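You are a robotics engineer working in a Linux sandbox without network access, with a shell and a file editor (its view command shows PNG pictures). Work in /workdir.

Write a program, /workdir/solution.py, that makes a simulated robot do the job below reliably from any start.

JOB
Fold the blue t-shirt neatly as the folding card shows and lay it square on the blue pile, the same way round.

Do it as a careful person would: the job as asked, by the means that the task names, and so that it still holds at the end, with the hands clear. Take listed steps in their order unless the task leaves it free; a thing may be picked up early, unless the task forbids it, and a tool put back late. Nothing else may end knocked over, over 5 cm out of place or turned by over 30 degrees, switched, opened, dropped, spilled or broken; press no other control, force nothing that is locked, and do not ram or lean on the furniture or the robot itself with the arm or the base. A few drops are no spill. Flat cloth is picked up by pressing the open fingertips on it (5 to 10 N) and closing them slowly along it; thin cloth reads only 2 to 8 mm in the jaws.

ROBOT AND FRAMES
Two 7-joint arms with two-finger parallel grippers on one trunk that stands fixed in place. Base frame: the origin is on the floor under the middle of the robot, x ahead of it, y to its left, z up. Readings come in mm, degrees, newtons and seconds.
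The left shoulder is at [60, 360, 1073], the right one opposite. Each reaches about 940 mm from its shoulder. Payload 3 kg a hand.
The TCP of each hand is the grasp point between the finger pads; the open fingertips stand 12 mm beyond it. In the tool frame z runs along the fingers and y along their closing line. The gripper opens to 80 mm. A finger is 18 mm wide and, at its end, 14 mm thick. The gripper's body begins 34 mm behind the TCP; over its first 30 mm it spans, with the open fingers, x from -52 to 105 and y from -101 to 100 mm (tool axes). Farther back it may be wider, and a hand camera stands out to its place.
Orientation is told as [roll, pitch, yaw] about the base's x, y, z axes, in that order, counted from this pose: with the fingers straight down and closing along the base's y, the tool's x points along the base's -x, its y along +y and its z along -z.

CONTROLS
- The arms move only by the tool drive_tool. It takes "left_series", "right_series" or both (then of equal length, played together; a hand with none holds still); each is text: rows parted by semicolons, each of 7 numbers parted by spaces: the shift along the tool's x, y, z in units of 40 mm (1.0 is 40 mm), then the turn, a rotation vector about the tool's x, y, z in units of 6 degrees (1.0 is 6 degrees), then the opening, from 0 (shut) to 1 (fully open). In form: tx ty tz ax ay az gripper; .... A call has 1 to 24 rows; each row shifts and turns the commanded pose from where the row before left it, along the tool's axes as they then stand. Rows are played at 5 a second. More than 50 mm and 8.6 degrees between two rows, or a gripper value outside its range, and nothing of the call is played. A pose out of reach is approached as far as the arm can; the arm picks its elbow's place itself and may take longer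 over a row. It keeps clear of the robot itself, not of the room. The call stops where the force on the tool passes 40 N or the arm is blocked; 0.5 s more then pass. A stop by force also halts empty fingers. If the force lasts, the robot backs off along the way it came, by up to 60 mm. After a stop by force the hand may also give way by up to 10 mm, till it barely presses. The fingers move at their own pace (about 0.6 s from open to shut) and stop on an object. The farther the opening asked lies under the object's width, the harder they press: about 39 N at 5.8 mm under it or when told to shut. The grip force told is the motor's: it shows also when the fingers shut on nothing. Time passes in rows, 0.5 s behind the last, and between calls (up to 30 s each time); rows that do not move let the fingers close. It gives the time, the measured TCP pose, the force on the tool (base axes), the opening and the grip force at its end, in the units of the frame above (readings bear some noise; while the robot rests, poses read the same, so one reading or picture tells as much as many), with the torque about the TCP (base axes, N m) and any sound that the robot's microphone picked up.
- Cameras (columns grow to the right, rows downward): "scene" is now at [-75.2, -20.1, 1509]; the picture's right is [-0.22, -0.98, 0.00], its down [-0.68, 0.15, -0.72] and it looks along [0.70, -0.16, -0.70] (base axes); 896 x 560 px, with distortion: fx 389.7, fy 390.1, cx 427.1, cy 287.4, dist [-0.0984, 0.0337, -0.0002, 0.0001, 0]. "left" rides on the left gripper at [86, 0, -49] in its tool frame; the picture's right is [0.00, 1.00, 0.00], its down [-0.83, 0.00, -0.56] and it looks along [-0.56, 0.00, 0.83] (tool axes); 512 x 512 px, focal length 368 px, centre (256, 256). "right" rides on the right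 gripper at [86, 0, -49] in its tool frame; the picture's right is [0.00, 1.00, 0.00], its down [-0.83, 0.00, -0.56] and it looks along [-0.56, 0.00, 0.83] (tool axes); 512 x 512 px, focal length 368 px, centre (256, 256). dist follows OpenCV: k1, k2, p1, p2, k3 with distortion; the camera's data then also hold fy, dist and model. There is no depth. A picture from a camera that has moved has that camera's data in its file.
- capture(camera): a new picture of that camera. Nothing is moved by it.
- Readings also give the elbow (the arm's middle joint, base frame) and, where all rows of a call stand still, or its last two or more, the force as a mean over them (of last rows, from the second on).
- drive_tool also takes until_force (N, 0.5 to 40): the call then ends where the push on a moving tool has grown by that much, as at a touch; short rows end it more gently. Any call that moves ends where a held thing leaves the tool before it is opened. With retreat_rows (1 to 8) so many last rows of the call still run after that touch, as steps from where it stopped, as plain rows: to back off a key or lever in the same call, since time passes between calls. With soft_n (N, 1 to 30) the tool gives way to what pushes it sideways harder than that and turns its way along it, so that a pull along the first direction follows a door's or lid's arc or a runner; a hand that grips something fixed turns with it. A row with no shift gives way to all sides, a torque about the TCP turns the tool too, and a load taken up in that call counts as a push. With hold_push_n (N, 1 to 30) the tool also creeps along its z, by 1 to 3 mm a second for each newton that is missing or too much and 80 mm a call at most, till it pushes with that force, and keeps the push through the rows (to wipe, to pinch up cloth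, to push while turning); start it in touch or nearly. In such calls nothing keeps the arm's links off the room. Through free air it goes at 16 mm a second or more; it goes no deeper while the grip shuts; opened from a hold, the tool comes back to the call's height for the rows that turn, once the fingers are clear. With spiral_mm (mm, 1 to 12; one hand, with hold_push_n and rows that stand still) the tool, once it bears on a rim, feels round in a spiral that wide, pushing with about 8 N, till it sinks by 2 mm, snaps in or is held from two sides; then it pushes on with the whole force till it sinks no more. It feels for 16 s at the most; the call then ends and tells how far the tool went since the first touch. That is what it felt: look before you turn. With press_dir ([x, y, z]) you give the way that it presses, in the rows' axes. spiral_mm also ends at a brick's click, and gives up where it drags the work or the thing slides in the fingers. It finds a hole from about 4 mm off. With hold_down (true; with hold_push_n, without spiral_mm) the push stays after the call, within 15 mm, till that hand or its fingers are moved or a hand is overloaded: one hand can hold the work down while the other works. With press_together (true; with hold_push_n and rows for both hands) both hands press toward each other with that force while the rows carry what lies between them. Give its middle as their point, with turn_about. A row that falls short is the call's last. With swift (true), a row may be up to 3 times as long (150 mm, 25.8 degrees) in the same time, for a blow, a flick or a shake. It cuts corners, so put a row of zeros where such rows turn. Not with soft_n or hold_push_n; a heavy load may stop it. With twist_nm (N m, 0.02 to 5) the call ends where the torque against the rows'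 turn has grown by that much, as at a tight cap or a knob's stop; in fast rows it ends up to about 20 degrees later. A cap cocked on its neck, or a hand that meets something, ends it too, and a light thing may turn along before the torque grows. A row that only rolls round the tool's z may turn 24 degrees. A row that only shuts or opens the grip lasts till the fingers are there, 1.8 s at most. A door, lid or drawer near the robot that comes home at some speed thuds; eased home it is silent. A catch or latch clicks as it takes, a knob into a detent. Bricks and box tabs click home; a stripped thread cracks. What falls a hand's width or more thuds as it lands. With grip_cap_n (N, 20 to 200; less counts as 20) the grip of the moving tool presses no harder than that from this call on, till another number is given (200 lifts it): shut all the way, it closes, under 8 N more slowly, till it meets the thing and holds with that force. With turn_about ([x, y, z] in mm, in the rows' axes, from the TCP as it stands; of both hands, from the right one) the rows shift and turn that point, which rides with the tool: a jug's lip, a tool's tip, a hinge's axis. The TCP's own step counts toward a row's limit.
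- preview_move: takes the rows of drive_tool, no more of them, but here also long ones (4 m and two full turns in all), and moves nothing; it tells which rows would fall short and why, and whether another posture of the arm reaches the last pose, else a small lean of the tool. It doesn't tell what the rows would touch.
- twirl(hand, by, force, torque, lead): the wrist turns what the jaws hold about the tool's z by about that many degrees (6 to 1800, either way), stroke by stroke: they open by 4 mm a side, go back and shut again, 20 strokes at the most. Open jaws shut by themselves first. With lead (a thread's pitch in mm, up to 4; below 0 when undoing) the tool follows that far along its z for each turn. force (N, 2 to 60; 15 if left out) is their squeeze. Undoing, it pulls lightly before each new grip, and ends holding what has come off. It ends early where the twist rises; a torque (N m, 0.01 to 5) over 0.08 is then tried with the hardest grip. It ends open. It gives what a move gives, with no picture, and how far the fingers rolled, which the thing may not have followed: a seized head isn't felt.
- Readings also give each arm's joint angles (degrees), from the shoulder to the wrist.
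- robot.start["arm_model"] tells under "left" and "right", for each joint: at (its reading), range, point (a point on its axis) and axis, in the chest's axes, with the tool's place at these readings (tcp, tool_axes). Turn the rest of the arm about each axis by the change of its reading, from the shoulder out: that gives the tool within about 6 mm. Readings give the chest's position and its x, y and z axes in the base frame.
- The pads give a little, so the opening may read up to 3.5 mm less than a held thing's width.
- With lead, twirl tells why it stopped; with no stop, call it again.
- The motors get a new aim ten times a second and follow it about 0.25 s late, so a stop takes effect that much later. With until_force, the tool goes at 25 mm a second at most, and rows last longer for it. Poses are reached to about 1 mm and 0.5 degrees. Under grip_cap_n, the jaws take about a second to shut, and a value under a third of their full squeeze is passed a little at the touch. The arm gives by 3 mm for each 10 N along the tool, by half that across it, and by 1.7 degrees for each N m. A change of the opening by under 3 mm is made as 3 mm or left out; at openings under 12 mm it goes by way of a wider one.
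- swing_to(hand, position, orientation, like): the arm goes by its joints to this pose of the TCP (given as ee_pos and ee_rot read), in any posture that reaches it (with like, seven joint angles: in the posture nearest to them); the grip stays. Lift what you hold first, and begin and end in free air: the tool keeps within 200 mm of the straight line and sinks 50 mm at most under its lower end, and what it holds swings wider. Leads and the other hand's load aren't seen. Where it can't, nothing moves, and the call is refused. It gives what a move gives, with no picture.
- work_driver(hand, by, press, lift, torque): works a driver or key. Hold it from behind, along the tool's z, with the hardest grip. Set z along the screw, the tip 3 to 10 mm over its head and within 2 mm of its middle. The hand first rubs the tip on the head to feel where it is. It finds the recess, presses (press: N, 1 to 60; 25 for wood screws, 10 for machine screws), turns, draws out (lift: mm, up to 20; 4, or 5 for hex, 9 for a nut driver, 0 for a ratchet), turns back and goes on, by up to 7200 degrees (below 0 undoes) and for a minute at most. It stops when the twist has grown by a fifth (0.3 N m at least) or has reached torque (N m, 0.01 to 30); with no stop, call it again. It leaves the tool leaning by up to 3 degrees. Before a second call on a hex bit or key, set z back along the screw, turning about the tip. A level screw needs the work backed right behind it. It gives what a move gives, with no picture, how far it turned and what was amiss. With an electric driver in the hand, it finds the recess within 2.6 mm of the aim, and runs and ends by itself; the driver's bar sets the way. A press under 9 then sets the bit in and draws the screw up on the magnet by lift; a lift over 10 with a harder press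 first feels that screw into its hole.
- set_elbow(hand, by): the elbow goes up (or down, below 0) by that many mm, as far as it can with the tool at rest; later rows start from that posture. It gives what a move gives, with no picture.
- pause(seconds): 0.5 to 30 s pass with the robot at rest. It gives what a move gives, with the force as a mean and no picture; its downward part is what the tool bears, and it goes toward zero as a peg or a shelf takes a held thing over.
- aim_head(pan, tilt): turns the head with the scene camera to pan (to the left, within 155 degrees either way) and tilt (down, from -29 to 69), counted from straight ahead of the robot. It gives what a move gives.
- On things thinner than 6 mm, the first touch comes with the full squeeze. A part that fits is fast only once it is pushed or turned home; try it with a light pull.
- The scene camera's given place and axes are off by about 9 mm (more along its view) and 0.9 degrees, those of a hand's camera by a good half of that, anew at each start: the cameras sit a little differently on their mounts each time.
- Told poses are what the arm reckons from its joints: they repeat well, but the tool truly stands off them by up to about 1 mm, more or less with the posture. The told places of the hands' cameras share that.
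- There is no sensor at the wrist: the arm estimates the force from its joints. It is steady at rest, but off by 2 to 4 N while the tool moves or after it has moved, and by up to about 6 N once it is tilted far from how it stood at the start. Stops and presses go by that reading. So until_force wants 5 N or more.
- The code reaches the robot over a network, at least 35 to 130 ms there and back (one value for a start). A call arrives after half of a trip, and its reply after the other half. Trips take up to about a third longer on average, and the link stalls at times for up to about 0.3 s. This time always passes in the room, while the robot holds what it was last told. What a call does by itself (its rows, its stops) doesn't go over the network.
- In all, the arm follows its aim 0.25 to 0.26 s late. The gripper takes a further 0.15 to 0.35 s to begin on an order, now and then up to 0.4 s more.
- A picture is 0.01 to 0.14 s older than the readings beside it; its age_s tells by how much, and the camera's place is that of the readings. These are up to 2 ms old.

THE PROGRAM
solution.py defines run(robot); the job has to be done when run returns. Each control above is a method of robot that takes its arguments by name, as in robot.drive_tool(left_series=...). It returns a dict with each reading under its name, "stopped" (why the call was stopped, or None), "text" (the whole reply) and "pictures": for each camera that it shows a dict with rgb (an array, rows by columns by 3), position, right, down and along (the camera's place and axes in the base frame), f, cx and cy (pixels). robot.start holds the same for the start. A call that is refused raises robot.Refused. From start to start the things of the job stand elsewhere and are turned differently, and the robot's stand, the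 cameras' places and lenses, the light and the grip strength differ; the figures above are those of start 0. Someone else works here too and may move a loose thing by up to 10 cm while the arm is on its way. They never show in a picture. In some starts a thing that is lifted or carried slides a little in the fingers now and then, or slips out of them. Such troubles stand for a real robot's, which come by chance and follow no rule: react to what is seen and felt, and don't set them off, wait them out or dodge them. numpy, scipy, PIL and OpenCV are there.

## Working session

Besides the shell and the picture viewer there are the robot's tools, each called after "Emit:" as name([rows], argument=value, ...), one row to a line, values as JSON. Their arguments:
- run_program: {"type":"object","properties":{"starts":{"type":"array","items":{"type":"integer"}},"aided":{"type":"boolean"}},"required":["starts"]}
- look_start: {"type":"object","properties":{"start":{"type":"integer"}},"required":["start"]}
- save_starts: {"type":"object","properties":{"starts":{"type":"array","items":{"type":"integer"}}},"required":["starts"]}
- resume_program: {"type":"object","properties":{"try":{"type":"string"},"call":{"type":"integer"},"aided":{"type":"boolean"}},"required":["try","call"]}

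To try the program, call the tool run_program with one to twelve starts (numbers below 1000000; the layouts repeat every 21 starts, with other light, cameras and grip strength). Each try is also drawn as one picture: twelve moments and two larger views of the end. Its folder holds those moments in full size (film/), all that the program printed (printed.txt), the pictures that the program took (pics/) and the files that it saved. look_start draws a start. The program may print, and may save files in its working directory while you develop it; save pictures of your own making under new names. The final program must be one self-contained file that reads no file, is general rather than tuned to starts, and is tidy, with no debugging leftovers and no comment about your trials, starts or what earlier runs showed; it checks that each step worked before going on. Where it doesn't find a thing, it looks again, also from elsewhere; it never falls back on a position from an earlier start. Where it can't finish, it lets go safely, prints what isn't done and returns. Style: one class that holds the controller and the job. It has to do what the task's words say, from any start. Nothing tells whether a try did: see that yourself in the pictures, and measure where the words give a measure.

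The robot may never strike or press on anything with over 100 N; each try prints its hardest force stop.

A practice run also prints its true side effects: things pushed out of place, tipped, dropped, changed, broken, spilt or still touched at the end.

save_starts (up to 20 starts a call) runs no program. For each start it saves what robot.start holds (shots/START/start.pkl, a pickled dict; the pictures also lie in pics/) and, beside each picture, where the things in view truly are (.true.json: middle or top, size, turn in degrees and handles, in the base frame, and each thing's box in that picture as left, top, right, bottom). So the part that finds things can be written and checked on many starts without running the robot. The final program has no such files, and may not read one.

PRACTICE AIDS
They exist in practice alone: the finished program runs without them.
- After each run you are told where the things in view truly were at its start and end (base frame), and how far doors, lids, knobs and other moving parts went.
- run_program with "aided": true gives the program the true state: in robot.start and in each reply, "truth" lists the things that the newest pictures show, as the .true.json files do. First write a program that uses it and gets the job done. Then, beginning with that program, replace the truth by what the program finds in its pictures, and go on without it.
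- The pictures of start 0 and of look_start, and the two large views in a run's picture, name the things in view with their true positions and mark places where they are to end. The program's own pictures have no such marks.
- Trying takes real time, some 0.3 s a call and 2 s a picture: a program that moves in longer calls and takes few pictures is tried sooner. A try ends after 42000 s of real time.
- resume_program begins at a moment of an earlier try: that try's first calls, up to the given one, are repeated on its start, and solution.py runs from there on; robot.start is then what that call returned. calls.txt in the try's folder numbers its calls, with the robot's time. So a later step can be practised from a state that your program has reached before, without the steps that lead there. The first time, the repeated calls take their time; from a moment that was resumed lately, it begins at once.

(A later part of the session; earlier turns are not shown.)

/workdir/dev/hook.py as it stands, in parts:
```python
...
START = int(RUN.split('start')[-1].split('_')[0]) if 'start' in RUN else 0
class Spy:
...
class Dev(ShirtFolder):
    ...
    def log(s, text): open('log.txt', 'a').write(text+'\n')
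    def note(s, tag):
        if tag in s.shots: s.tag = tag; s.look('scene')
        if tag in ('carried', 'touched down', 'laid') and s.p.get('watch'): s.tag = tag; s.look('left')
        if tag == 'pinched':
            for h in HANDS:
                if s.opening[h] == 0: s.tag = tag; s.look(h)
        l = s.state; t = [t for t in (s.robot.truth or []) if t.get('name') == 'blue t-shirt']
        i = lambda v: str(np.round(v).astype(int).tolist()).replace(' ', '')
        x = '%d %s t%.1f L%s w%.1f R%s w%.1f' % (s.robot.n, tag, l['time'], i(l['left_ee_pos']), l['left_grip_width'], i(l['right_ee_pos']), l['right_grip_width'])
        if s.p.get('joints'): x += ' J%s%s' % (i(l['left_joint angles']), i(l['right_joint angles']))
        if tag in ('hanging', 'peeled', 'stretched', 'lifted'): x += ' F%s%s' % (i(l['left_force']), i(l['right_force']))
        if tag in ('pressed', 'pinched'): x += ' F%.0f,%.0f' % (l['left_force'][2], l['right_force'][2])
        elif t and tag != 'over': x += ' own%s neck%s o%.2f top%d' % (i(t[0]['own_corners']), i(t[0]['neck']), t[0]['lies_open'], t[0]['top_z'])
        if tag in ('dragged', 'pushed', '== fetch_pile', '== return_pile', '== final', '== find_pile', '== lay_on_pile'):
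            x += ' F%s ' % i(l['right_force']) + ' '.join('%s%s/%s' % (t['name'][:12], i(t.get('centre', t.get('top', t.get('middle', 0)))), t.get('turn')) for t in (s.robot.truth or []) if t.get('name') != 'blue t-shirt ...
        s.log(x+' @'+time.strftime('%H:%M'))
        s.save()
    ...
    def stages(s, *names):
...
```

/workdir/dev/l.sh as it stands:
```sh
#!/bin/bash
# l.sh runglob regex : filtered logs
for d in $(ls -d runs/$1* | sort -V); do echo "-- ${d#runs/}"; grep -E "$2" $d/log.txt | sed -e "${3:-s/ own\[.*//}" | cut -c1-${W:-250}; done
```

Emit:
run_program(starts=[0,1,2,3,4,5], aided=true)

```text
start 0: the program ran to its end; ended at 37 s after 13 calls; force stops 0; side effects: none; picture: runs/024_start0/film.png
truly, at the start (base frame, mm): blue t-shirt middle [755.0, -169.0, 755.0], its own corners (two of the hem, then the upper outer ends) [[814.0, 105.0, 755.0], [786.0, 92.0, 742.0], [859.0, -56.0, 771.0], [624.0, -208.0, 751.0]], the middle of its top edge [786.0, -319.0, 747.0], 32% lying open
truly, at the end (base frame, mm): blue t-shirt middle [755.0, -169.0, 755.0], its own corners (two of the hem, then the upper outer ends) [[814.0, 105.0, 755.0], [786.0, 92.0, 742.0], [859.0, -56.0, 771.0], [624.0, -208.0, 751.0]], the middle of its top edge [786.0, -319.0, 747.0], 32% lying open

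start 1: the program ran to its end; ended at 38 s after 13 calls; force stops 0; side effects: none; picture: runs/024_start1/film.png
truly, at the start (base frame, mm): blue t-shirt middle [750.0, -189.0, 755.0], its own corners (two of the hem, then the upper outer ends) [[829.0, 80.0, 755.0], [800.0, 69.0, 742.0], [863.0, -84.0, 771.0], [617.0, -219.0, 751.0]], the middle of its top edge [770.0, -341.0, 747.0], 32% lying open
truly, at the end (base frame, mm): blue t-shirt middle [750.0, -189.0, 755.0], its own corners (two of the hem, then the upper outer ends) [[829.0, 80.0, 755.0], [800.0, 69.0, 742.0], [863.0, -84.0, 771.0], [617.0, -219.0, 751.0]], the middle of its top edge [770.0, -341.0, 747.0], 32% lying open

start 2: the program ran to its end; ended at 38 s after 15 calls; force stops 0; side effects: none; picture: runs/024_start2/film.png
truly, at the start (base frame, mm): blue t-shirt middle [661.0, -207.0, 755.0], its own corners (two of the hem, then the upper outer ends) [[732.0, 64.0, 755.0], [703.0, 53.0, 742.0], [770.0, -99.0, 771.0], [528.0, -241.0, 751.0]], the middle of its top edge [685.0, -358.0, 747.0], 32% lying open
truly, at the end (base frame, mm): blue t-shirt middle [661.0, -207.0, 755.0], its own corners (two of the hem, then the upper outer ends) [[732.0, 64.0, 755.0], [703.0, 53.0, 742.0], [770.0, -99.0, 771.0], [528.0, -241.0, 751.0]], the middle of its top edge [685.0, -358.0, 747.0], 32% lying open

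start 3: the program ran to its end; ended at 38 s after 13 calls; force stops 0; side effects: none; picture: runs/024_start3/film.png
truly, at the start (base frame, mm): blue t-shirt middle [777.0, -188.0, 755.0], its own corners (two of the hem, then the upper outer ends) [[853.0, 82.0, 755.0], [824.0, 71.0, 742.0], [888.0, -82.0, 771.0], [644.0, -219.0, 751.0]], the middle of its top edge [799.0, -340.0, 747.0], 32% lying open
truly, at the end (base frame, mm): blue t-shirt middle [777.0, -188.0, 755.0], its own corners (two of the hem, then the upper outer ends) [[853.0, 82.0, 755.0], [824.0, 71.0, 742.0], [888.0, -82.0, 771.0], [644.0, -219.0, 751.0]], the middle of its top edge [799.0, -340.0, 747.0], 32% lying open

start 4: the program ran to its end; ended at 45 s after 15 calls; force stops 0; side effects: none; picture: runs/024_start4/film.png
truly, at the start (base frame, mm): blue t-shirt middle [745.0, -171.0, 755.0], its own corners (two of the hem, then the upper outer ends) [[781.0, 108.0, 755.0], [754.0, 93.0, 742.0], [840.0, -49.0, 771.0], [618.0, -220.0, 751.0]], the middle of its top edge [788.0, -317.0, 747.0], 32% lying open
truly, at the end (base frame, mm): blue t-shirt middle [745.0, -171.0, 755.0], its own corners (two of the hem, then the upper outer ends) [[781.0, 108.0, 755.0], [754.0, 93.0, 742.0], [840.0, -49.0, 771.0], [618.0, -220.0, 751.0]], the middle of its top edge [788.0, -317.0, 747.0], 32% lying open

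start 5: the program ran to its end; ended at 37 s after 14 calls; force stops 0; side effects: none; picture: runs/024_start5/film.png
truly, at the start (base frame, mm): blue t-shirt middle [717.0, -244.0, 755.0], its own corners (two of the hem, then the upper outer ends) [[774.0, 31.0, 755.0], [746.0, 18.0, 742.0], [821.0, -130.0, 771.0], [587.0, -285.0, 751.0]], the middle of its top edge [749.0, -394.0, 747.0], 32% lying open
truly, at the end (base frame, mm): blue t-shirt middle [717.0, -244.0, 755.0], its own corners (two of the hem, then the upper outer ends) [[774.0, 31.0, 755.0], [746.0, 18.0, 742.0], [821.0, -130.0, 771.0], [587.0, -285.0, 751.0]], the middle of its top edge [749.0, -394.0, 747.0], 32% lying open
```

```bash
cd /workdir; W=260 dev/l.sh 024 '.'
```

```text
-- 024_start0
{'joints': 1, 'near_lean': 25, 'apart': {'left': 25, 'right': 14}}
5 lifted t14.9 L[849,385,1136] w80.2 R[590,385,1135] w80.2 J[-14,42,11,52,20,75,-193][51,54,8,50,-41,24,86]
6 laid t18.5 L[850,64,824] w80.2 R[590,64,825] w80.2 J[20,68,1,52,5,43,-164][36,37,1,109,-48,16,82]
11 lifted t32.0 L[835,385,1135] w80.2 R[589,385,1135] w80.2 J[-14,42,12,52,18,79,-191][54,53,2,50,-34,23,83]
12 laid t34.9 L[835,60,824] w80.2 R[591,61,825] w80.2 J[19,68,2,51,3,49,-162][40,37,-4,110,-42,14,77]
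-- 024_start1
{'joints': 1, 'near_lean': 25, 'apart': {'left': 35, 'right': 14}}
5 lifted t15.0 L[850,383,1135] w80.0 R[590,384,1135] w80.0 J[-17,45,13,51,28,77,-198][54,53,0,51,-33,22,82]
6 laid t18.9 L[851,62,825] w80.0 R[590,62,825] w80.0 J[21,68,-2,51,8,44,-165][43,37,-6,110,-39,13,76]
11 lifted t32.8 L[835,385,1135] w80.0 R[590,386,1134] w80.0 J[-14,43,7,52,32,81,-196][58,54,-7,51,-24,21,79]
12 laid t35.6 L[835,60,825] w80.0 R[590,60,825] w80.0 J[23,68,-5,51,11,50,-165][50,38,-13,112,-28,10,67]
-- 024_start2
{'joints': 1, 'near_lean': 25, 'apart': {'left': 45, 'right': 14}}
6 lifted t16.7 L[850,385,1135] w80.1 R[591,385,1135] w80.1 J[-16,47,7,49,42,81,-204][51,54,7,49,-40,24,85]
7 laid t20.2 L[850,61,825] w80.1 R[590,64,825] w80.1 J[25,69,-9,51,18,44,-168][34,37,2,109,-50,16,82]
13 lifted t33.5 L[835,387,1136] w80.1 R[590,386,1136] w80.1 J[-16,45,6,51,42,84,-201][53,54,4,49,-36,24,83]
14 laid t36.3 L[837,63,826] w80.1 R[590,62,825] w80.1 J[27,68,-12,51,19,50,-168][41,37,-4,110,-43,14,78]
-- 024_start3
{'joints': 1, 'near_lean': 25, 'apart': {'left': 25, 'right': 32}}
5 lifted t14.5 L[850,384,1136] w80.0 R[589,385,1135] w80.0 J[-18,43,18,53,14,74,-191][49,53,11,52,-20,21,65]
6 laid t18.3 L[850,62,826] w80.0 R[590,64,825] w80.0 J[17,68,6,52,-1,42,-162][46,38,-10,111,-34,12,72]
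11 lifted t32.1 L[836,384,1135] w80.0 R[590,386,1135] w80.0 J[-18,43,19,53,13,78,-189][54,53,1,51,-6,20,60]
12 laid t35.7 L[835,60,825] w80.0 R[590,64,825] w80.0 J[17,68,7,51,-3,49,-160][56,39,-18,112,-16,9,59]
-- 024_start4
{'joints': 1, 'near_lean': 25, 'apart': {'left': 35, 'right': 32}}
6 lifted t19.2 L[850,385,1136] w80.0 R[591,385,1134] w80.0 J[-38,56,61,52,-12,74,-184][47,54,13,51,-22,21,66]
7 laid t22.7 L[850,62,827] w80.0 R[590,64,824] w80.0 J[3,73,34,50,-35,47,-150][44,38,-7,110,-37,13,74]
13 lifted t39.6 L[835,384,1134] w80.0 R[591,386,1134] w80.0 J[-13,44,6,51,32,82,-197][53,54,3,51,-9,20,60]
14 laid t43.4 L[834,63,823] w80.0 R[592,63,825] w80.0 J[23,67,-5,52,11,50,-165][54,38,-17,112,-19,10,61]
-- 024_start5
{'joints': 1, 'near_lean': 25, 'apart': {'left': 45, 'right': 32}}
5 lifted t15.3 L[850,385,1136] w80.0 R[590,386,1136] w80.0 J[-21,47,17,50,35,79,-202][54,53,1,52,-6,20,59]
6 laid t18.1 L[850,63,825] w80.0 R[589,62,826] w80.0 J[21,68,-2,52,9,43,-165][56,38,-19,113,-16,9,59]
12 lifted t32.5 L[835,386,1135] w80.0 R[590,385,1135] w80.0 J[-20,46,14,51,36,83,-199][49,53,9,51,-18,20,65]
13 laid t35.6 L[835,62,825] w80.0 R[589,62,825] w80.0 J[22,67,-4,52,10,49,-164][47,38,-11,111,-32,12,71]
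```

```bash
cd /workdir; sed -i 's/self.p.get("apart", {}).get(h, 30)/27/' dev/sol.py
cat > dev/r10.py <<'E'
def run(robot):
    s = Dev(Spy(robot)); k=START%12; s.p['joints']=1
    s.p.update(fling=int(k%3==2), rise=[0,-60][k%2], span=[539,550][(k//2)%2], open_first=k//6,
               back=[50,30,70][(k//2)%3], lag=[30,0][(k//3)%2], stretch=int(k%4!=3), mid_open=[.6,.8][(k//3)%2], near_lean=[20,27][k%2],
               fold_open=[.6,.8][(k//2)%2], press=[14,20,26][k%3])
    s.log(str(s.p))
    s.stages('survey','calibrate','find_front_edge','feel_table','find_pile','take_side','spread','fold_near_side','fold_far_side','fold_hem','fetch_pile','lay_on_pile','return_pile','final')
E
python - <<'E'
s=open('/workdir/dev/hook.py').read()
s=s.replace("if tag in ('pressed', 'pinched'): x += ' F%.0f,%.0f' % (l['left_force'][2], l['right_force'][2])","if tag in ('hanging', 'peeled', 'stretched', 'lifted'): x += ' F%s%s' % (i(l['left_force']), i(l['right_force']))\n        if tag in ('pressed', 'pinched'): x += ' F%.0f,%.0f' % (l['left_force'][2], l['right_force'][2])")
open('/workdir/dev/hook.py','w').write(s)
E
cp dev/sol.py dev/sol_025.py; cat dev/sol.py dev/hook.py dev/r10.py > solution.py; python -c "import solution"
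```

```text
(no output)
```

Emit:
run_program(starts=[0,1,2,3,4,5,6,7,8,9,10,11], aided=true)

```text
start 0: the program ran to its end; ended at 177 s after 120 calls; force stops 0; side effects: gown pile was pushed out of place; picture: runs/025_start0/film.png
truly, at the start (base frame, mm): blue t-shirt middle [755.0, -169.0, 755.0], its own corners (two of the hem, then the upper outer ends) [[814.0, 105.0, 755.0], [786.0, 92.0, 742.0], [859.0, -56.0, 771.0], [624.0, -208.0, 751.0]], the middle of its top edge [786.0, -319.0, 747.0], 32% lying open
truly, at the end (base frame, mm): blue t-shirt middle [704.0, 48.0, 752.0], its own corners (two of the hem, then the upper outer ends) [[782.0, 348.0, 742.0], [721.0, 344.0, 741.0], [780.0, -81.0, 747.0], [650.0, -81.0, 750.0]], the middle of its top edge [630.0, -136.0, 742.0], 38% lying open; folded blue t-shirt middle [764.0, -768.0, 769.0], turned -87.0 degrees; folded blue t-shirt middle [769.0, -774.0, 749.0], turned -90.0 degrees

start 1: the program ran to its end; ended at 160 s after 121 calls; force stops 0; side effects: none; picture: runs/025_start1/film.png
truly, at the start (base frame, mm): blue t-shirt middle [750.0, -189.0, 755.0], its own corners (two of the hem, then the upper outer ends) [[829.0, 80.0, 755.0], [800.0, 69.0, 742.0], [863.0, -84.0, 771.0], [617.0, -219.0, 751.0]], the middle of its top edge [770.0, -341.0, 747.0], 32% lying open
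truly, at the end (base frame, mm): blue t-shirt middle [784.0, -678.0, 784.0], its own corners (two of the hem, then the upper outer ends) [[874.0, -498.0, 757.0], [859.0, -859.0, 747.0], [924.0, -742.0, 771.0], [898.0, -579.0, 782.0]], the middle of its top edge [943.0, -695.0, 742.0], 34% lying open; folded blue t-shirt middle [746.0, -635.0, 769.0], turned -91.0 degrees; folded blue t-shirt middle [752.0, -646.0, 749.0], turned -94.0 degrees

start 2: the program ran to its end; ended at 117 s after 89 calls; force stops 2, the hardest at 40 N; side effects: none; picture: runs/025_start2/film.png
truly, at the start (base frame, mm): blue t-shirt middle [661.0, -207.0, 755.0], its own corners (two of the hem, then the upper outer ends) [[732.0, 64.0, 755.0], [703.0, 53.0, 742.0], [770.0, -99.0, 771.0], [528.0, -241.0, 751.0]], the middle of its top edge [685.0, -358.0, 747.0], 32% lying open
truly, at the end (base frame, mm): blue t-shirt middle [643.0, 185.0, 754.0], its own corners (two of the hem, then the upper outer ends) [[761.0, 299.0, 742.0], [485.0, 346.0, 718.0], [530.0, 332.0, 741.0], [691.0, 272.0, 755.0]], the middle of its top edge [612.0, 326.0, 743.0], 28% lying open

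start 3: the program ran to its end; ended at 66 s after 52 calls; force stops 0; side effects: none; picture: runs/025_start3/film.png
truly, at the start (base frame, mm): blue t-shirt middle [777.0, -188.0, 755.0], its own corners (two of the hem, then the upper outer ends) [[853.0, 82.0, 755.0], [824.0, 71.0, 742.0], [888.0, -82.0, 771.0], [644.0, -219.0, 751.0]], the middle of its top edge [799.0, -340.0, 747.0], 32% lying open
truly, at the end (base frame, mm): blue t-shirt middle [713.0, -314.0, 763.0], its own corners (two of the hem, then the upper outer ends) [[722.0, -257.0, 750.0], [556.0, -241.0, 729.0], [620.0, -367.0, 744.0], [776.0, -271.0, 774.0]], the middle of its top edge [758.0, -281.0, 768.0], 20% lying open

start 4: the program ran to its end; ended at 166 s after 120 calls; force stops 1, the hardest at 40 N; side effects: gown pile was pushed out of place; picture: runs/025_start4/film.png
truly, at the start (base frame, mm): blue t-shirt middle [745.0, -171.0, 755.0], its own corners (two of the hem, then the upper outer ends) [[781.0, 108.0, 755.0], [754.0, 93.0, 742.0], [840.0, -49.0, 771.0], [618.0, -220.0, 751.0]], the middle of its top edge [788.0, -317.0, 747.0], 32% lying open
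truly, at the end (base frame, mm): blue t-shirt middle [717.0, 34.0, 752.0], its own corners (two of the hem, then the upper outer ends) [[803.0, 320.0, 742.0], [707.0, 335.0, 742.0], [805.0, -96.0, 749.0], [670.0, -115.0, 753.0]], the middle of its top edge [631.0, -160.0, 742.0], 39% lying open; folded blue t-shirt middle [756.0, -765.0, 769.0], turned -91.0 degrees; folded blue t-shirt middle [762.0, -776.0, 749.0], turned -94.0 degrees

start 5: the program ran to its end; ended at 178 s after 123 calls; force stops 0; side effects: none; picture: runs/025_start5/film.png
truly, at the start (base frame, mm): blue t-shirt middle [717.0, -244.0, 755.0], its own corners (two of the hem, then the upper outer ends) [[774.0, 31.0, 755.0], [746.0, 18.0, 742.0], [821.0, -130.0, 771.0], [587.0, -285.0, 751.0]], the middle of its top edge [749.0, -394.0, 747.0], 32% lying open
truly, at the end (base frame, mm): blue t-shirt middle [715.0, -700.0, 785.0], its own corners (two of the hem, then the upper outer ends) [[822.0, -566.0, 786.0], [835.0, -842.0, 742.0], [865.0, -786.0, 743.0], [792.0, -658.0, 784.0]], the middle of its top edge [879.0, -673.0, 752.0], 33% lying open; folded blue t-shirt middle [683.0, -666.0, 769.0], turned -90.0 degrees; folded blue t-shirt middle [689.0, -675.0, 749.0], turned -93.0 degrees

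start 6: the program ran to its end; ended at 158 s after 122 calls; force stops 0; side effects: gown pile was pushed out of place; picture: runs/025_start6/film.png
truly, at the start (base frame, mm): blue t-shirt middle [779.0, -184.0, 755.0], its own corners (two of the hem, then the upper outer ends) [[844.0, 89.0, 755.0], [815.0, 77.0, 742.0], [885.0, -73.0, 771.0], [647.0, -221.0, 751.0]], the middle of its top edge [806.0, -335.0, 747.0], 32% lying open
truly, at the end (base frame, mm): blue t-shirt middle [719.0, 18.0, 753.0], its own corners (two of the hem, then the upper outer ends) [[776.0, 313.0, 749.0], [733.0, 287.0, 742.0], [764.0, -129.0, 766.0], [629.0, -66.0, 756.0]], the middle of its top edge [636.0, -176.0, 743.0], 37% lying open; folded blue t-shirt middle [760.0, -728.0, 769.0], turned -94.0 degrees; folded blue t-shirt middle [765.0, -742.0, 749.0], turned -97.0 degrees

start 7: the program ran to its end; ended at 168 s after 122 calls; force stops 1, the hardest at 40 N; side effects: none; picture: runs/025_start7/film.png
truly, at the start (base frame, mm): blue t-shirt middle [676.0, -253.0, 755.0], its own corners (two of the hem, then the upper outer ends) [[750.0, 17.0, 755.0], [721.0, 6.0, 742.0], [786.0, -146.0, 771.0], [543.0, -285.0, 751.0]], the middle of its top edge [698.0, -404.0, 747.0], 32% lying open
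truly, at the end (base frame, mm): blue t-shirt middle [742.0, 226.0, 768.0], its own corners (two of the hem, then the upper outer ends) [[787.0, 314.0, 747.0], [727.0, 367.0, 742.0], [835.0, 155.0, 741.0], [727.0, 291.0, 794.0]], the middle of its top edge [774.0, 279.0, 745.0], 17% lying open; folded blue t-shirt middle [718.0, -691.0, 769.0], turned -94.0 degrees; folded blue t-shirt middle [722.0, -705.0, 749.0], turned -96.0 degrees

start 8: the program ran to its end; ended at 162 s after 122 calls; force stops 0; side effects: gown pile was pushed out of place; picture: runs/025_start8/film.png
truly, at the start (base frame, mm): blue t-shirt middle [745.0, -171.0, 755.0], its own corners (two of the hem, then the upper outer ends) [[782.0, 107.0, 755.0], [755.0, 92.0, 742.0], [840.0, -50.0, 771.0], [618.0, -221.0, 751.0]], the middle of its top edge [788.0, -318.0, 747.0], 32% lying open
truly, at the end (base frame, mm): blue t-shirt middle [766.0, -679.0, 781.0], its own corners (two of the hem, then the upper outer ends) [[753.0, -562.0, 784.0], [913.0, -699.0, 757.0], [813.0, -704.0, 810.0], [870.0, -493.0, 797.0]], the middle of its top edge [775.0, -764.0, 742.0], 18% lying open; folded blue t-shirt middle [704.0, -515.0, 769.0], turned -87.0 degrees; folded blue t-shirt middle [709.0, -521.0, 749.0], turned -90.0 degrees

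start 9: the program ran to its end; ended at 185 s after 123 calls; force stops 0; side effects: gown pile was pushed out of place; picture: runs/025_start9/film.png
truly, at the start (base frame, mm): blue t-shirt middle [729.0, -206.0, 755.0], its own corners (two of the hem, then the upper outer ends) [[778.0, 71.0, 755.0], [750.0, 57.0, 742.0], [829.0, -89.0, 771.0], [599.0, -249.0, 751.0]], the middle of its top edge [765.0, -354.0, 747.0], 32% lying open
truly, at the end (base frame, mm): blue t-shirt middle [717.0, -634.0, 757.0], its own corners (two of the hem, then the upper outer ends) [[750.0, -413.0, 784.0], [840.0, -660.0, 741.0], [858.0, -714.0, 757.0], [738.0, -485.0, 755.0]], the middle of its top edge [900.0, -731.0, 747.0], 32% lying open

start 10: the program ran to its end; ended at 169 s after 122 calls; force stops 0; side effects: gown pile was pushed out of place; picture: runs/025_start10/film.png
truly, at the start (base frame, mm): blue t-shirt middle [760.0, -206.0, 755.0], its own corners (two of the hem, then the upper outer ends) [[842.0, 62.0, 755.0], [813.0, 52.0, 742.0], [874.0, -102.0, 771.0], [626.0, -234.0, 751.0]], the middle of its top edge [778.0, -358.0, 747.0], 32% lying open; folded blue t-shirt middle [710.0, -654.0, 769.0], turned -89.0 degrees; folded blue t-shirt middle [716.0, -662.0, 749.0], turned -91.0 degrees
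truly, at the end (base frame, mm): blue t-shirt middle [711.0, -614.0, 757.0], its own corners (two of the hem, then the upper outer ends) [[806.0, -444.0, 745.0], [809.0, -697.0, 743.0], [867.0, -638.0, 746.0], [767.0, -528.0, 745.0]], the middle of its top edge [887.0, -622.0, 742.0], 30% lying open; folded blue t-shirt middle [570.0, -265.0, 769.0], turned -89.0 degrees; folded blue t-shirt middle [587.0, -280.0, 705.0], turned -91.0 degrees

start 11: the program ran to its end; ended at 114 s after 89 calls; force stops 1, the hardest at 40 N; side effects: none; picture: runs/025_start11/film.png
truly, at the start (base frame, mm): blue t-shirt middle [711.0, -231.0, 755.0], its own corners (two of the hem, then the upper outer ends) [[756.0, 47.0, 755.0], [729.0, 32.0, 742.0], [809.0, -112.0, 771.0], [582.0, -276.0, 751.0]], the middle of its top edge [749.0, -378.0, 747.0], 32% lying open
truly, at the end (base frame, mm): blue t-shirt middle [538.0, 230.0, 753.0], its own corners (two of the hem, then the upper outer ends) [[598.0, 450.0, 748.0], [485.0, 359.0, 744.0], [561.0, 325.0, 746.0], [497.0, 320.0, 741.0]], the middle of its top edge [512.0, 301.0, 617.0], 18% lying open
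```

```bash
cd /workdir; python dev/s.py 025 'foldfarside+@0' 4 330 480,1140,-480,400,745; O=b python dev/s.py 025 'foldhem+@0' 4 300 440,1000,-480,420,748;  grep -E "SHORT|Error|Failed" runs/025_start*/log.txt | cut -c6-300 | sed -e 's/.log.txt: *//' -e 's/; the commanded.*//'
```

```text
025_start0SHORT call 62 {'right': ([598.0, -8.0, 825.0], [597.0, -28.0, 825.0])} right hand out of reach, approached as far as the arm can: row 5 (row 5: the arm would meet the other arm; short by 20.0 mm and 0.0 degrees)
025_start0SHORT call 63 {'left': ([826.0, -8.0, 767.0], [828.0, -4.0, 829.0]), 'right': ([598.0, -8.0, 767.0], [597.0, -27.0, 823.0])} stopped in row 2 (left hand): the arm was blocked (arm near the other arm)
025_start0SHORT call 94 {'right': ([595.0, 9.0, 825.0], [595.0, -15.0, 827.0])} right hand out of reach, approached as far as the arm can: row 5 (row 5: the arm would meet the other arm; short by 23.0 mm and 0.0 degrees)
025_start0SHORT call 95 {'left': ([823.0, 9.0, 773.0], [822.0, 10.0, 811.0]), 'right': ([595.0, 9.0, 773.0], [595.0, 9.0, 800.0])} left hand out of reach, approached as far as the arm can: row 1 (row 1: the arm would meet the other arm; short by 10.0 mm and 0.0 degrees)
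025_start0SHORT call 116 {'right': ([766.0, -703.0, 888.0], [763.0, -704.0, 876.0])} 
025_start1SHORT call 117 {'right': ([772.0, -672.0, 895.0], [768.0, -674.0, 878.0])} 
025_start11raise self.Failed("the pile was not found")
025_start11<run_path>.ShirtFolder.Failed: the pile was not found
025_start2raise self.Failed("the pile was not found")
025_start2<run_path>.ShirtFolder.Failed: the pile was not found
025_start3SHORT call 46 {'left': ([552.0, -262.0, 763.0], [566.0, -195.0, 838.0]), 'right': ([620.0, -402.0, 762.0], [619.0, -400.0, 797.0])} left hand out of reach, approached as far as the arm can: row 5 (row 5: the arm would meet the other arm; short by 84.0 mm and 13.0 degrees)
025_start3SHORT call 51 {'left': ([870.0, 320.0, 1270.0], [861.0, 285.0, 1257.0]), 'right': ([870.0, 180.0, 1270.0], [853.0, 113.0, 1248.0])} right hand out of reach, approached as far as the arm can: row 18 (row 18: the arm is stretched; short by 33.0 mm and 13.0 degrees)
025_start3raise self.Failed("a move could not be planned")
025_start3<run_path>.ShirtFolder.Failed: a move could not be planned
025_start4SHORT call 62 {'right': ([602.0, 16.0, 825.0], [602.0, -14.0, 823.0])} right hand out of reach, approached as far as the arm can: row 5 (row 5: the arm would meet the other arm; short by 30.0 mm and 0.0 degrees)
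025_start4SHORT call 63 {'left': ([830.0, 16.0, 767.0], [831.0, 19.0, 825.0]), 'right': ([602.0, 16.0, 767.0], [602.0, -10.0, 819.0])} stopped in row 2 (left hand): the arm was blocked (arm near the other arm)
025_start4SHORT call 94 {'right': ([599.0, 12.0, 825.0], [599.0, -15.0, 827.0])} right hand out of reach, approached as far as the arm can: row 5 (row 5: the arm would meet the other arm; short by 27.0 mm and 0.0 degrees)
025_start4SHORT call 95 {'left': ([827.0, 12.0, 773.0], [827.0, 16.0, 825.0]), 'right': ([599.0, 12.0, 773.0], [599.0, -11.0, 818.0])} stopped in row 2 (left hand): the arm was blocked (arm near the other arm)
025_start4SHORT call 116 {'right': ([764.0, -694.0, 888.0], [761.0, -696.0, 871.0])} 
025_start5SHORT call 119 {'right': ([710.0, -703.0, 896.0], [706.0, -705.0, 879.0])} 
025_start6SHORT call 64 {'right': ([604.0, -9.0, 824.0], [602.0, -32.0, 824.0])} right hand out of reach, approached as far as the arm can: row 5 (row 5: the arm would meet the other arm; short by 24.0 mm and 0.0 degrees)
025_start6SHORT call 65 {'left': ([832.0, -9.0, 766.0], [833.0, -8.0, 831.0]), 'right': ([604.0, -9.0, 766.0], [602.0, -33.0, 824.0])} left hand out of reach, approached as far as the arm can: row 1 (row 1: the arm would meet the other arm; short by 25.0 mm and 1.0 degrees) | right 
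025_start6SHORT call 95 {'right': ([606.0, 33.0, 824.0], [606.0, 1.0, 827.0])} right hand out of reach, approached as far as the arm can: row 5 (row 5: the arm would meet the other arm; short by 32.0 mm and 0.0 degrees)
025_start6SHORT call 96 {'left': ([834.0, 33.0, 772.0], [835.0, 36.0, 829.0]), 'right': ([606.0, 33.0, 772.0], [607.0, 5.0, 822.0])} stopped in row 2 (left hand): the arm was blocked (arm near the other arm)
025_start6SHORT call 118 {'right': ([773.0, -656.0, 888.0], [771.0, -657.0, 876.0])} 
025_start7SHORT call 118 {'right': ([718.0, -700.0, 888.0], [714.0, -702.0, 872.0])} 
025_start8SHORT call 64 {'right': ([596.0, 22.0, 824.0], [595.0, 5.0, 823.0])} right hand out of reach, approached as far as the arm can: row 5 (row 5: the arm would meet the other arm; short by 15.0 mm and 0.0 degrees)
025_start8SHORT call 65 {'left': ([824.0, 22.0, 766.0], [823.0, 24.0, 818.0]), 'right': ([596.0, 22.0, 766.0], [596.0, 11.0, 814.0])} stopped in row 2 (left hand): the arm was blocked (arm near the other arm)
025_start8SHORT call 95 {'right': ([595.0, 11.0, 824.0], [594.0, -10.0, 826.0])} right hand out of reach, approached as far as the arm can: row 5 (row 5: the arm would meet the other arm; short by 20.0 mm and 0.0 degrees)
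025_start8SHORT call 96 {'left': ([823.0, 11.0, 772.0], [824.0, 11.0, 785.0]), 'right': ([595.0, 11.0, 772.0], [595.0, 11.0, 772.0])} left hand out of reach, approached as far as the arm can: row 2 (row 2: the arm would meet the other arm; short by 11.0 mm and 0.0 degrees)
025_start8SHORT call 118 {'right': ([760.0, -652.0, 895.0], [756.0, -654.0, 878.0])} 
```

View /workdir/pics/a.jpg

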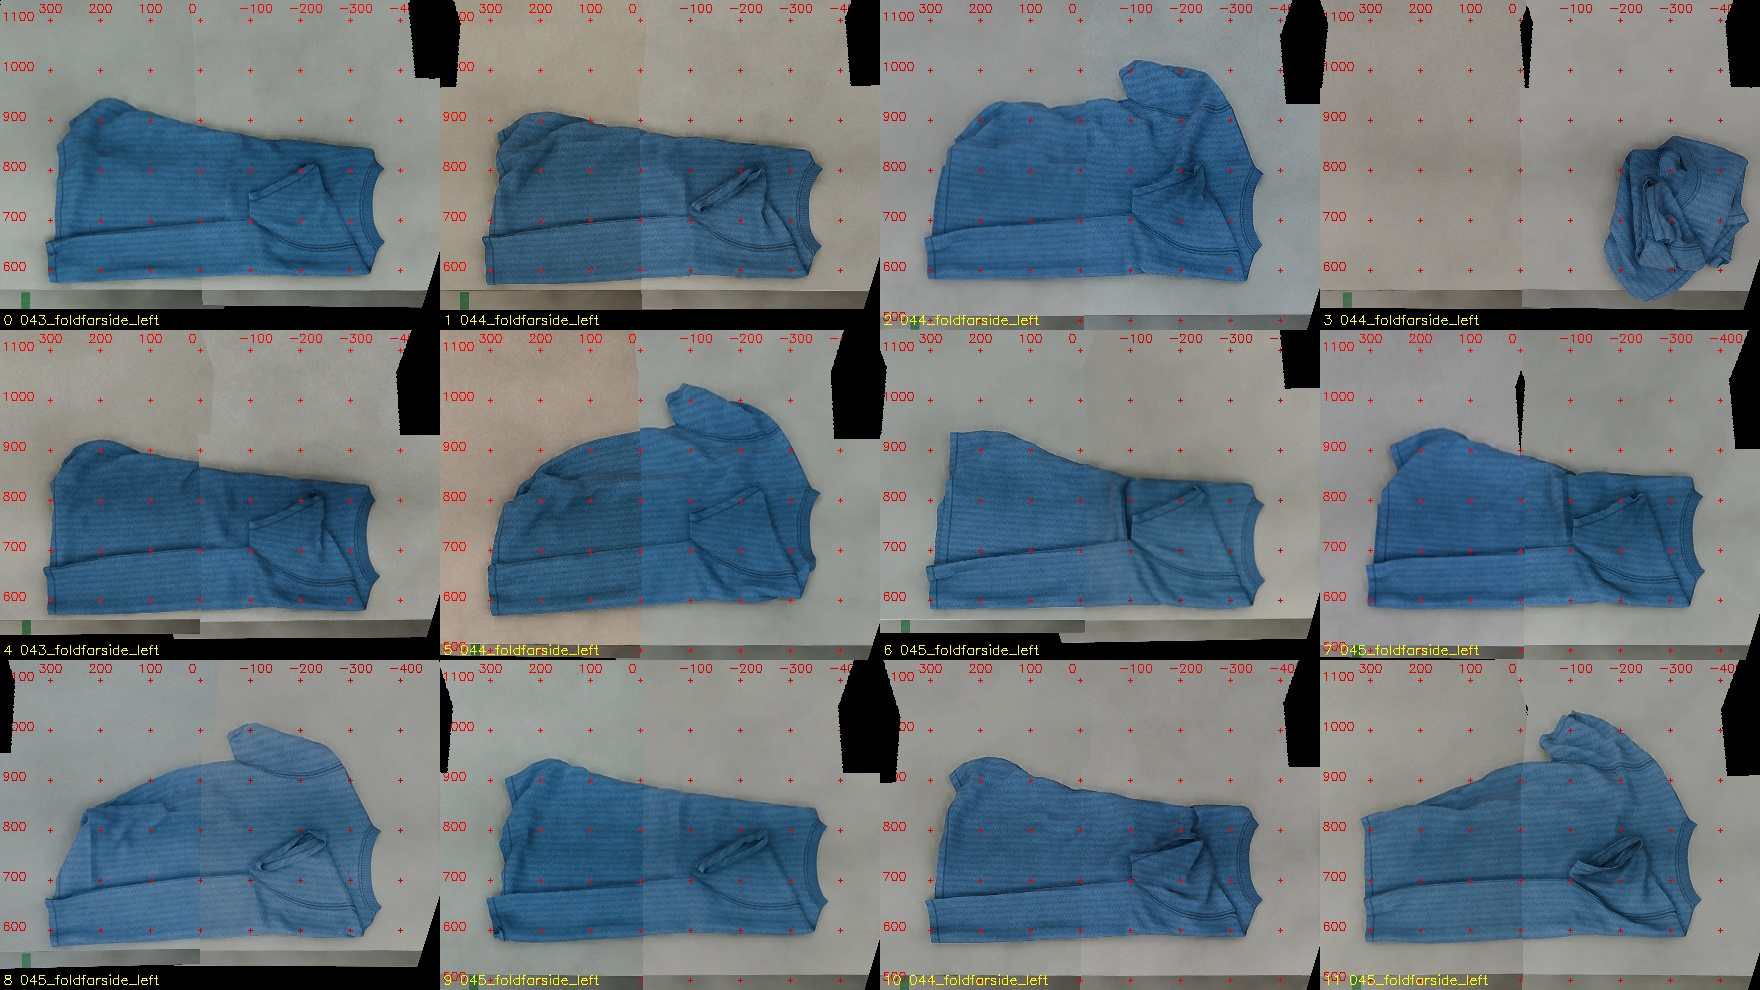

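View /workdir/pics/b.jpg

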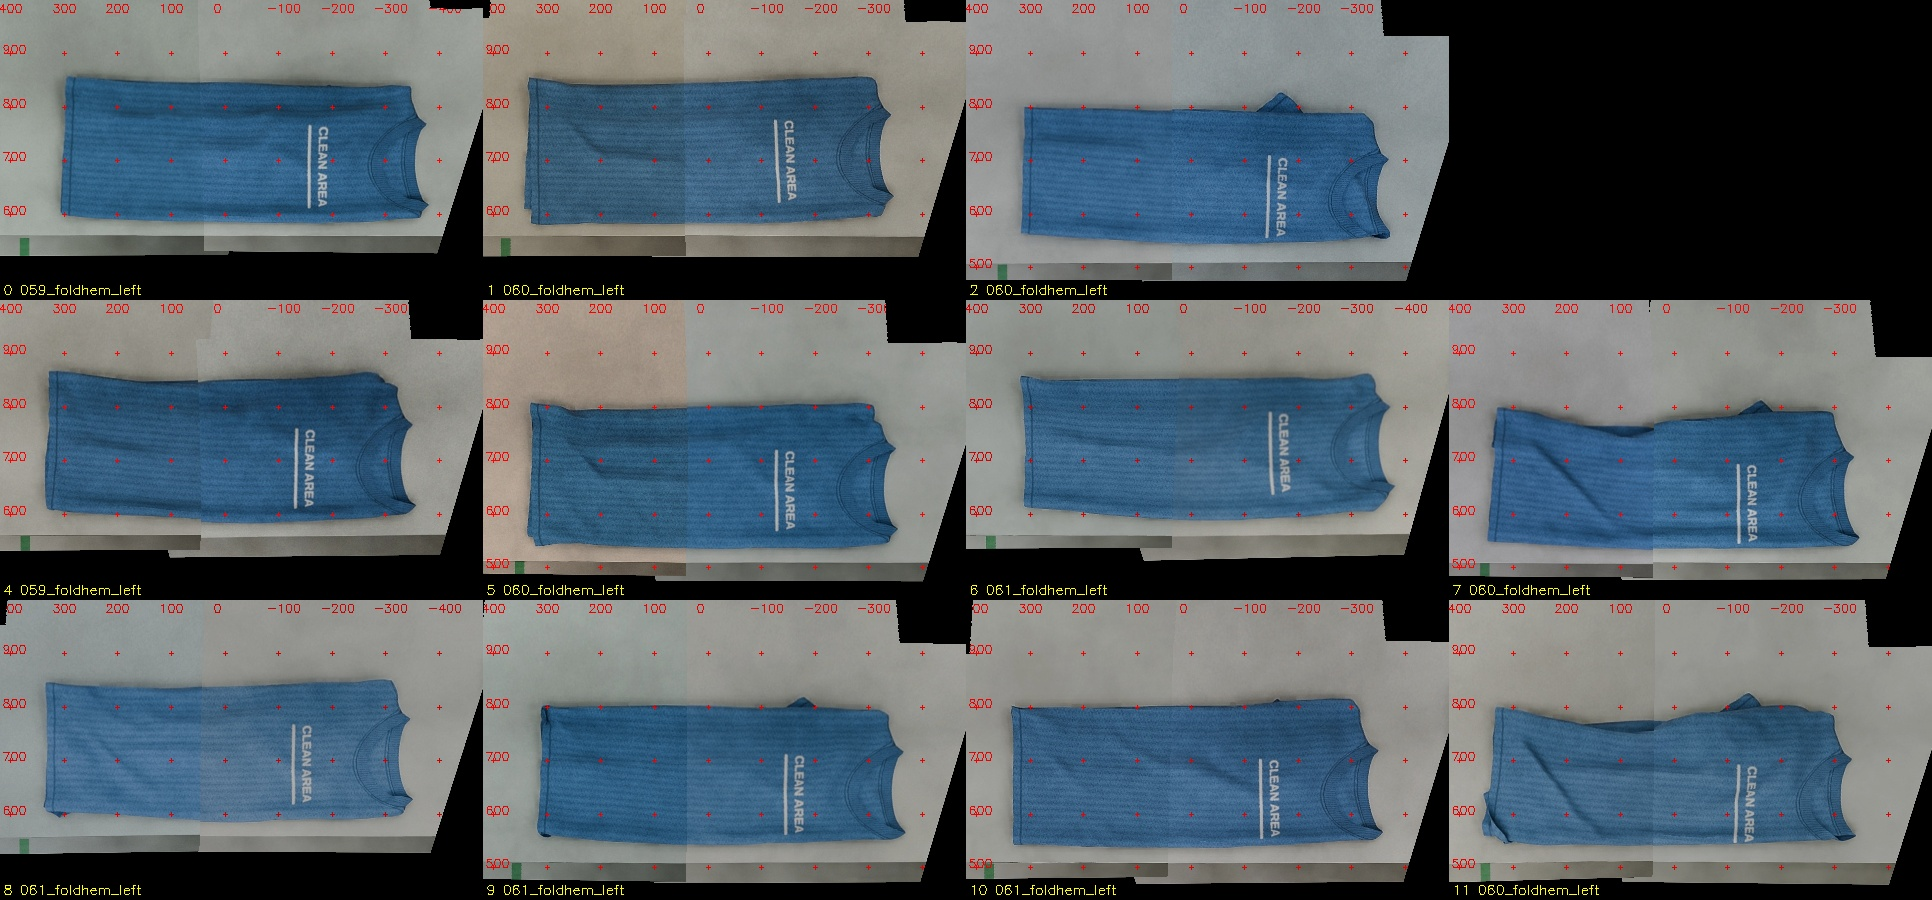

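```bash
cd /workdir; python dev/s.py 025 'layonpile+@0' 4 330 440,1000,-300,480,752; O=b python dev/s.py 025_start1,025_start5,025_start9,025_start10,025_start2,025_start11 'lifted_scene@0,laid_scene@1,lifted_scene@1,carried_scene,laid_scene@2' 5 270; W=330 dev/l.sh 025_start3 'pinched|hanging|spread|found' 's/ J\[[^]]*\]\[[^]]*\]//'; W=300 dev/l.sh 025 'pinched|stretched|lifted|opened' 's/ J\[[^]]*\]\[[^]]*\]//; s/ own.*//' | awk '/^--/{printf "\n%s ",$2;next}{printf "| %s %s %s %s ",substr($2,1,3),$3,$5,$7}'
```

```text
-- 025_start3
35 pinched t35.4 L[851,60,763] w0.0 R[656,-216,755] w2.4 F6,6 @02:32
   found (([853.1,  81. ]), ([ 645.1, -200.6]), 10.633711618442387, (([854.3,  79.3]), ([ 641., -208.])))
37 hanging t39.2 L[639,179,1516] w0.0 R[643,-363,1459] w2.5 F[-1,1,0][-3,0,-3] own[[645,-284,895],[628,-292,742],[637,-406,750],[645,-372,1434]] neck[715,-362,1079] o0.10 top1454 @02:34
39 spread t42.8 L[497,283,772] w0.0 R[386,-256,775] w2.2 own[[716,-258,749],[558,-245,729],[620,-367,744],[392,-268,747]] neck[744,-280,775] o0.23 top798 @02:37
39 == spread t42.8 L[497,283,772] w0.0 R[386,-256,775] w2.2 own[[716,-258,749],[558,-245,729],[620,-367,744],[392,-268,747]] neck[744,-280,775] o0.23 top798 @02:37
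50 pinched t57.6 L[567,-195,832] w0.0 R[619,-400,790] w0.0 F1,2 @02:41
    s.tag = s.stage = n.replace('_', ''); s.found = None; getattr(s, n)(); s.note('== '+n)

025_start0 | pin t35.5 w2.3 w3.4 | pin t60.1 w3.8 w3.4 | str t65.9 w3.8 w3.4 | pin t92.2 w0.0 w0.0 | lif t97.3 w0.0 w0.0 | pin t141.7 w0.0 w0.0 | lif t145.1 w0.0 w0.0 
025_start1 | pin t33.6 w2.8 w3.6 | pin t54.0 w5.2 w3.6 | str t59.4 w5.0 w3.6 | pin t82.1 w3.6 w4.8 | lif t86.2 w3.2 w4.4 | pin t125.7 w1.8 w4.0 | lif t128.4 w1.8 w4.0 
025_start2 | pin t32.8 w2.7 w3.6 | pin t55.7 w4.2 w3.6 | str t61.3 w4.2 w3.3 | pin t89.2 w3.6 w3.3 | lif t93.5 w3.6 w3.3 
025_start3 | pin t35.4 w0.0 w2.4 | pin t57.6 w0.0 w0.0 | cal 51 ([870.0, 1270.0], 
025_start4 | pin t35.9 w3.8 w3.2 | pin t55.9 w3.8 w3.5 | str t61.6 w3.8 w3.2 | pin t81.9 w0.0 w0.0 | lif t86.1 w0.0 w0.0 | pin t130.0 w0.0 w0.0 | lif t133.3 w0.0 w0.0 
025_start5 | pin t34.0 w2.4 w3.4 | pin t62.5 w4.0 w4.5 | str t68.0 w4.0 w4.2 | pin t92.9 w8.3 w7.2 | lif t97.1 w8.2 w6.7 | pin t144.5 w7.7 w2.1 | lif t147.4 w7.4 w2.1 
025_start6 | pin t33.8 w1.9 w3.0 | ope t49.2 w23.9 w24.3 | pin t58.7 w3.8 w4.2 | str t63.4 w3.8 w3.8 | pin t81.8 w0.0 w0.0 | lif t86.0 w0.0 w0.0 | pin t123.8 w0.0 w0.0 | lif t126.3 w0.0 w0.0 
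025_start7 | pin t34.2 w2.7 w2.7 | ope t45.6 w23.7 w23.5 | pin t58.1 w4.3 w3.6 | pin t86.0 w2.9 w0.0 | lif t90.5 w2.8 w0.0 | pin t131.3 w0.0 w0.0 | lif t134.0 w0.0 w0.0 
025_start8 | pin t32.7 w3.9 w3.2 | ope t44.1 w23.6 w23.6 | pin t54.3 w3.7 w3.7 | str t59.1 w3.6 w3.6 | pin t83.1 w0.0 w0.0 | lif t88.0 w0.0 w0.0 | pin t129.7 w0.0 w6.8 | lif t133.2 w0.0 w6.8 
025_start9 | pin t37.2 w2.6 w3.6 | ope t50.4 w23.5 w23.8 | pin t62.5 w4.3 w3.4 | str t67.6 w4.3 w3.4 | pin t92.7 w8.9 w7.7 | lif t97.2 w8.6 w7.0 | pin t145.6 w7.2 w4.8 | lif t148.5 w7.2 w4.6 
025_start10 | pin t34.4 w2.2 w2.4 | ope t46.9 w24.0 w24.0 | pin t55.1 w4.1 w4.1 | str t60.7 w4.1 w3.8 | pin t85.4 w8.4 w6.2 | lif t89.5 w7.8 w5.7 | pin t134.7 w8.4 w7.0 | lif t137.5 w7.8 w6.5 
025_start11 | pin t35.1 w3.4 w1.9 | ope t48.4 w23.9 w23.9 | pin t58.6 w3.8 w3.0 | pin t84.2 w0.0 w2.7 | lif t88.5 w0.0 w2.7 
```

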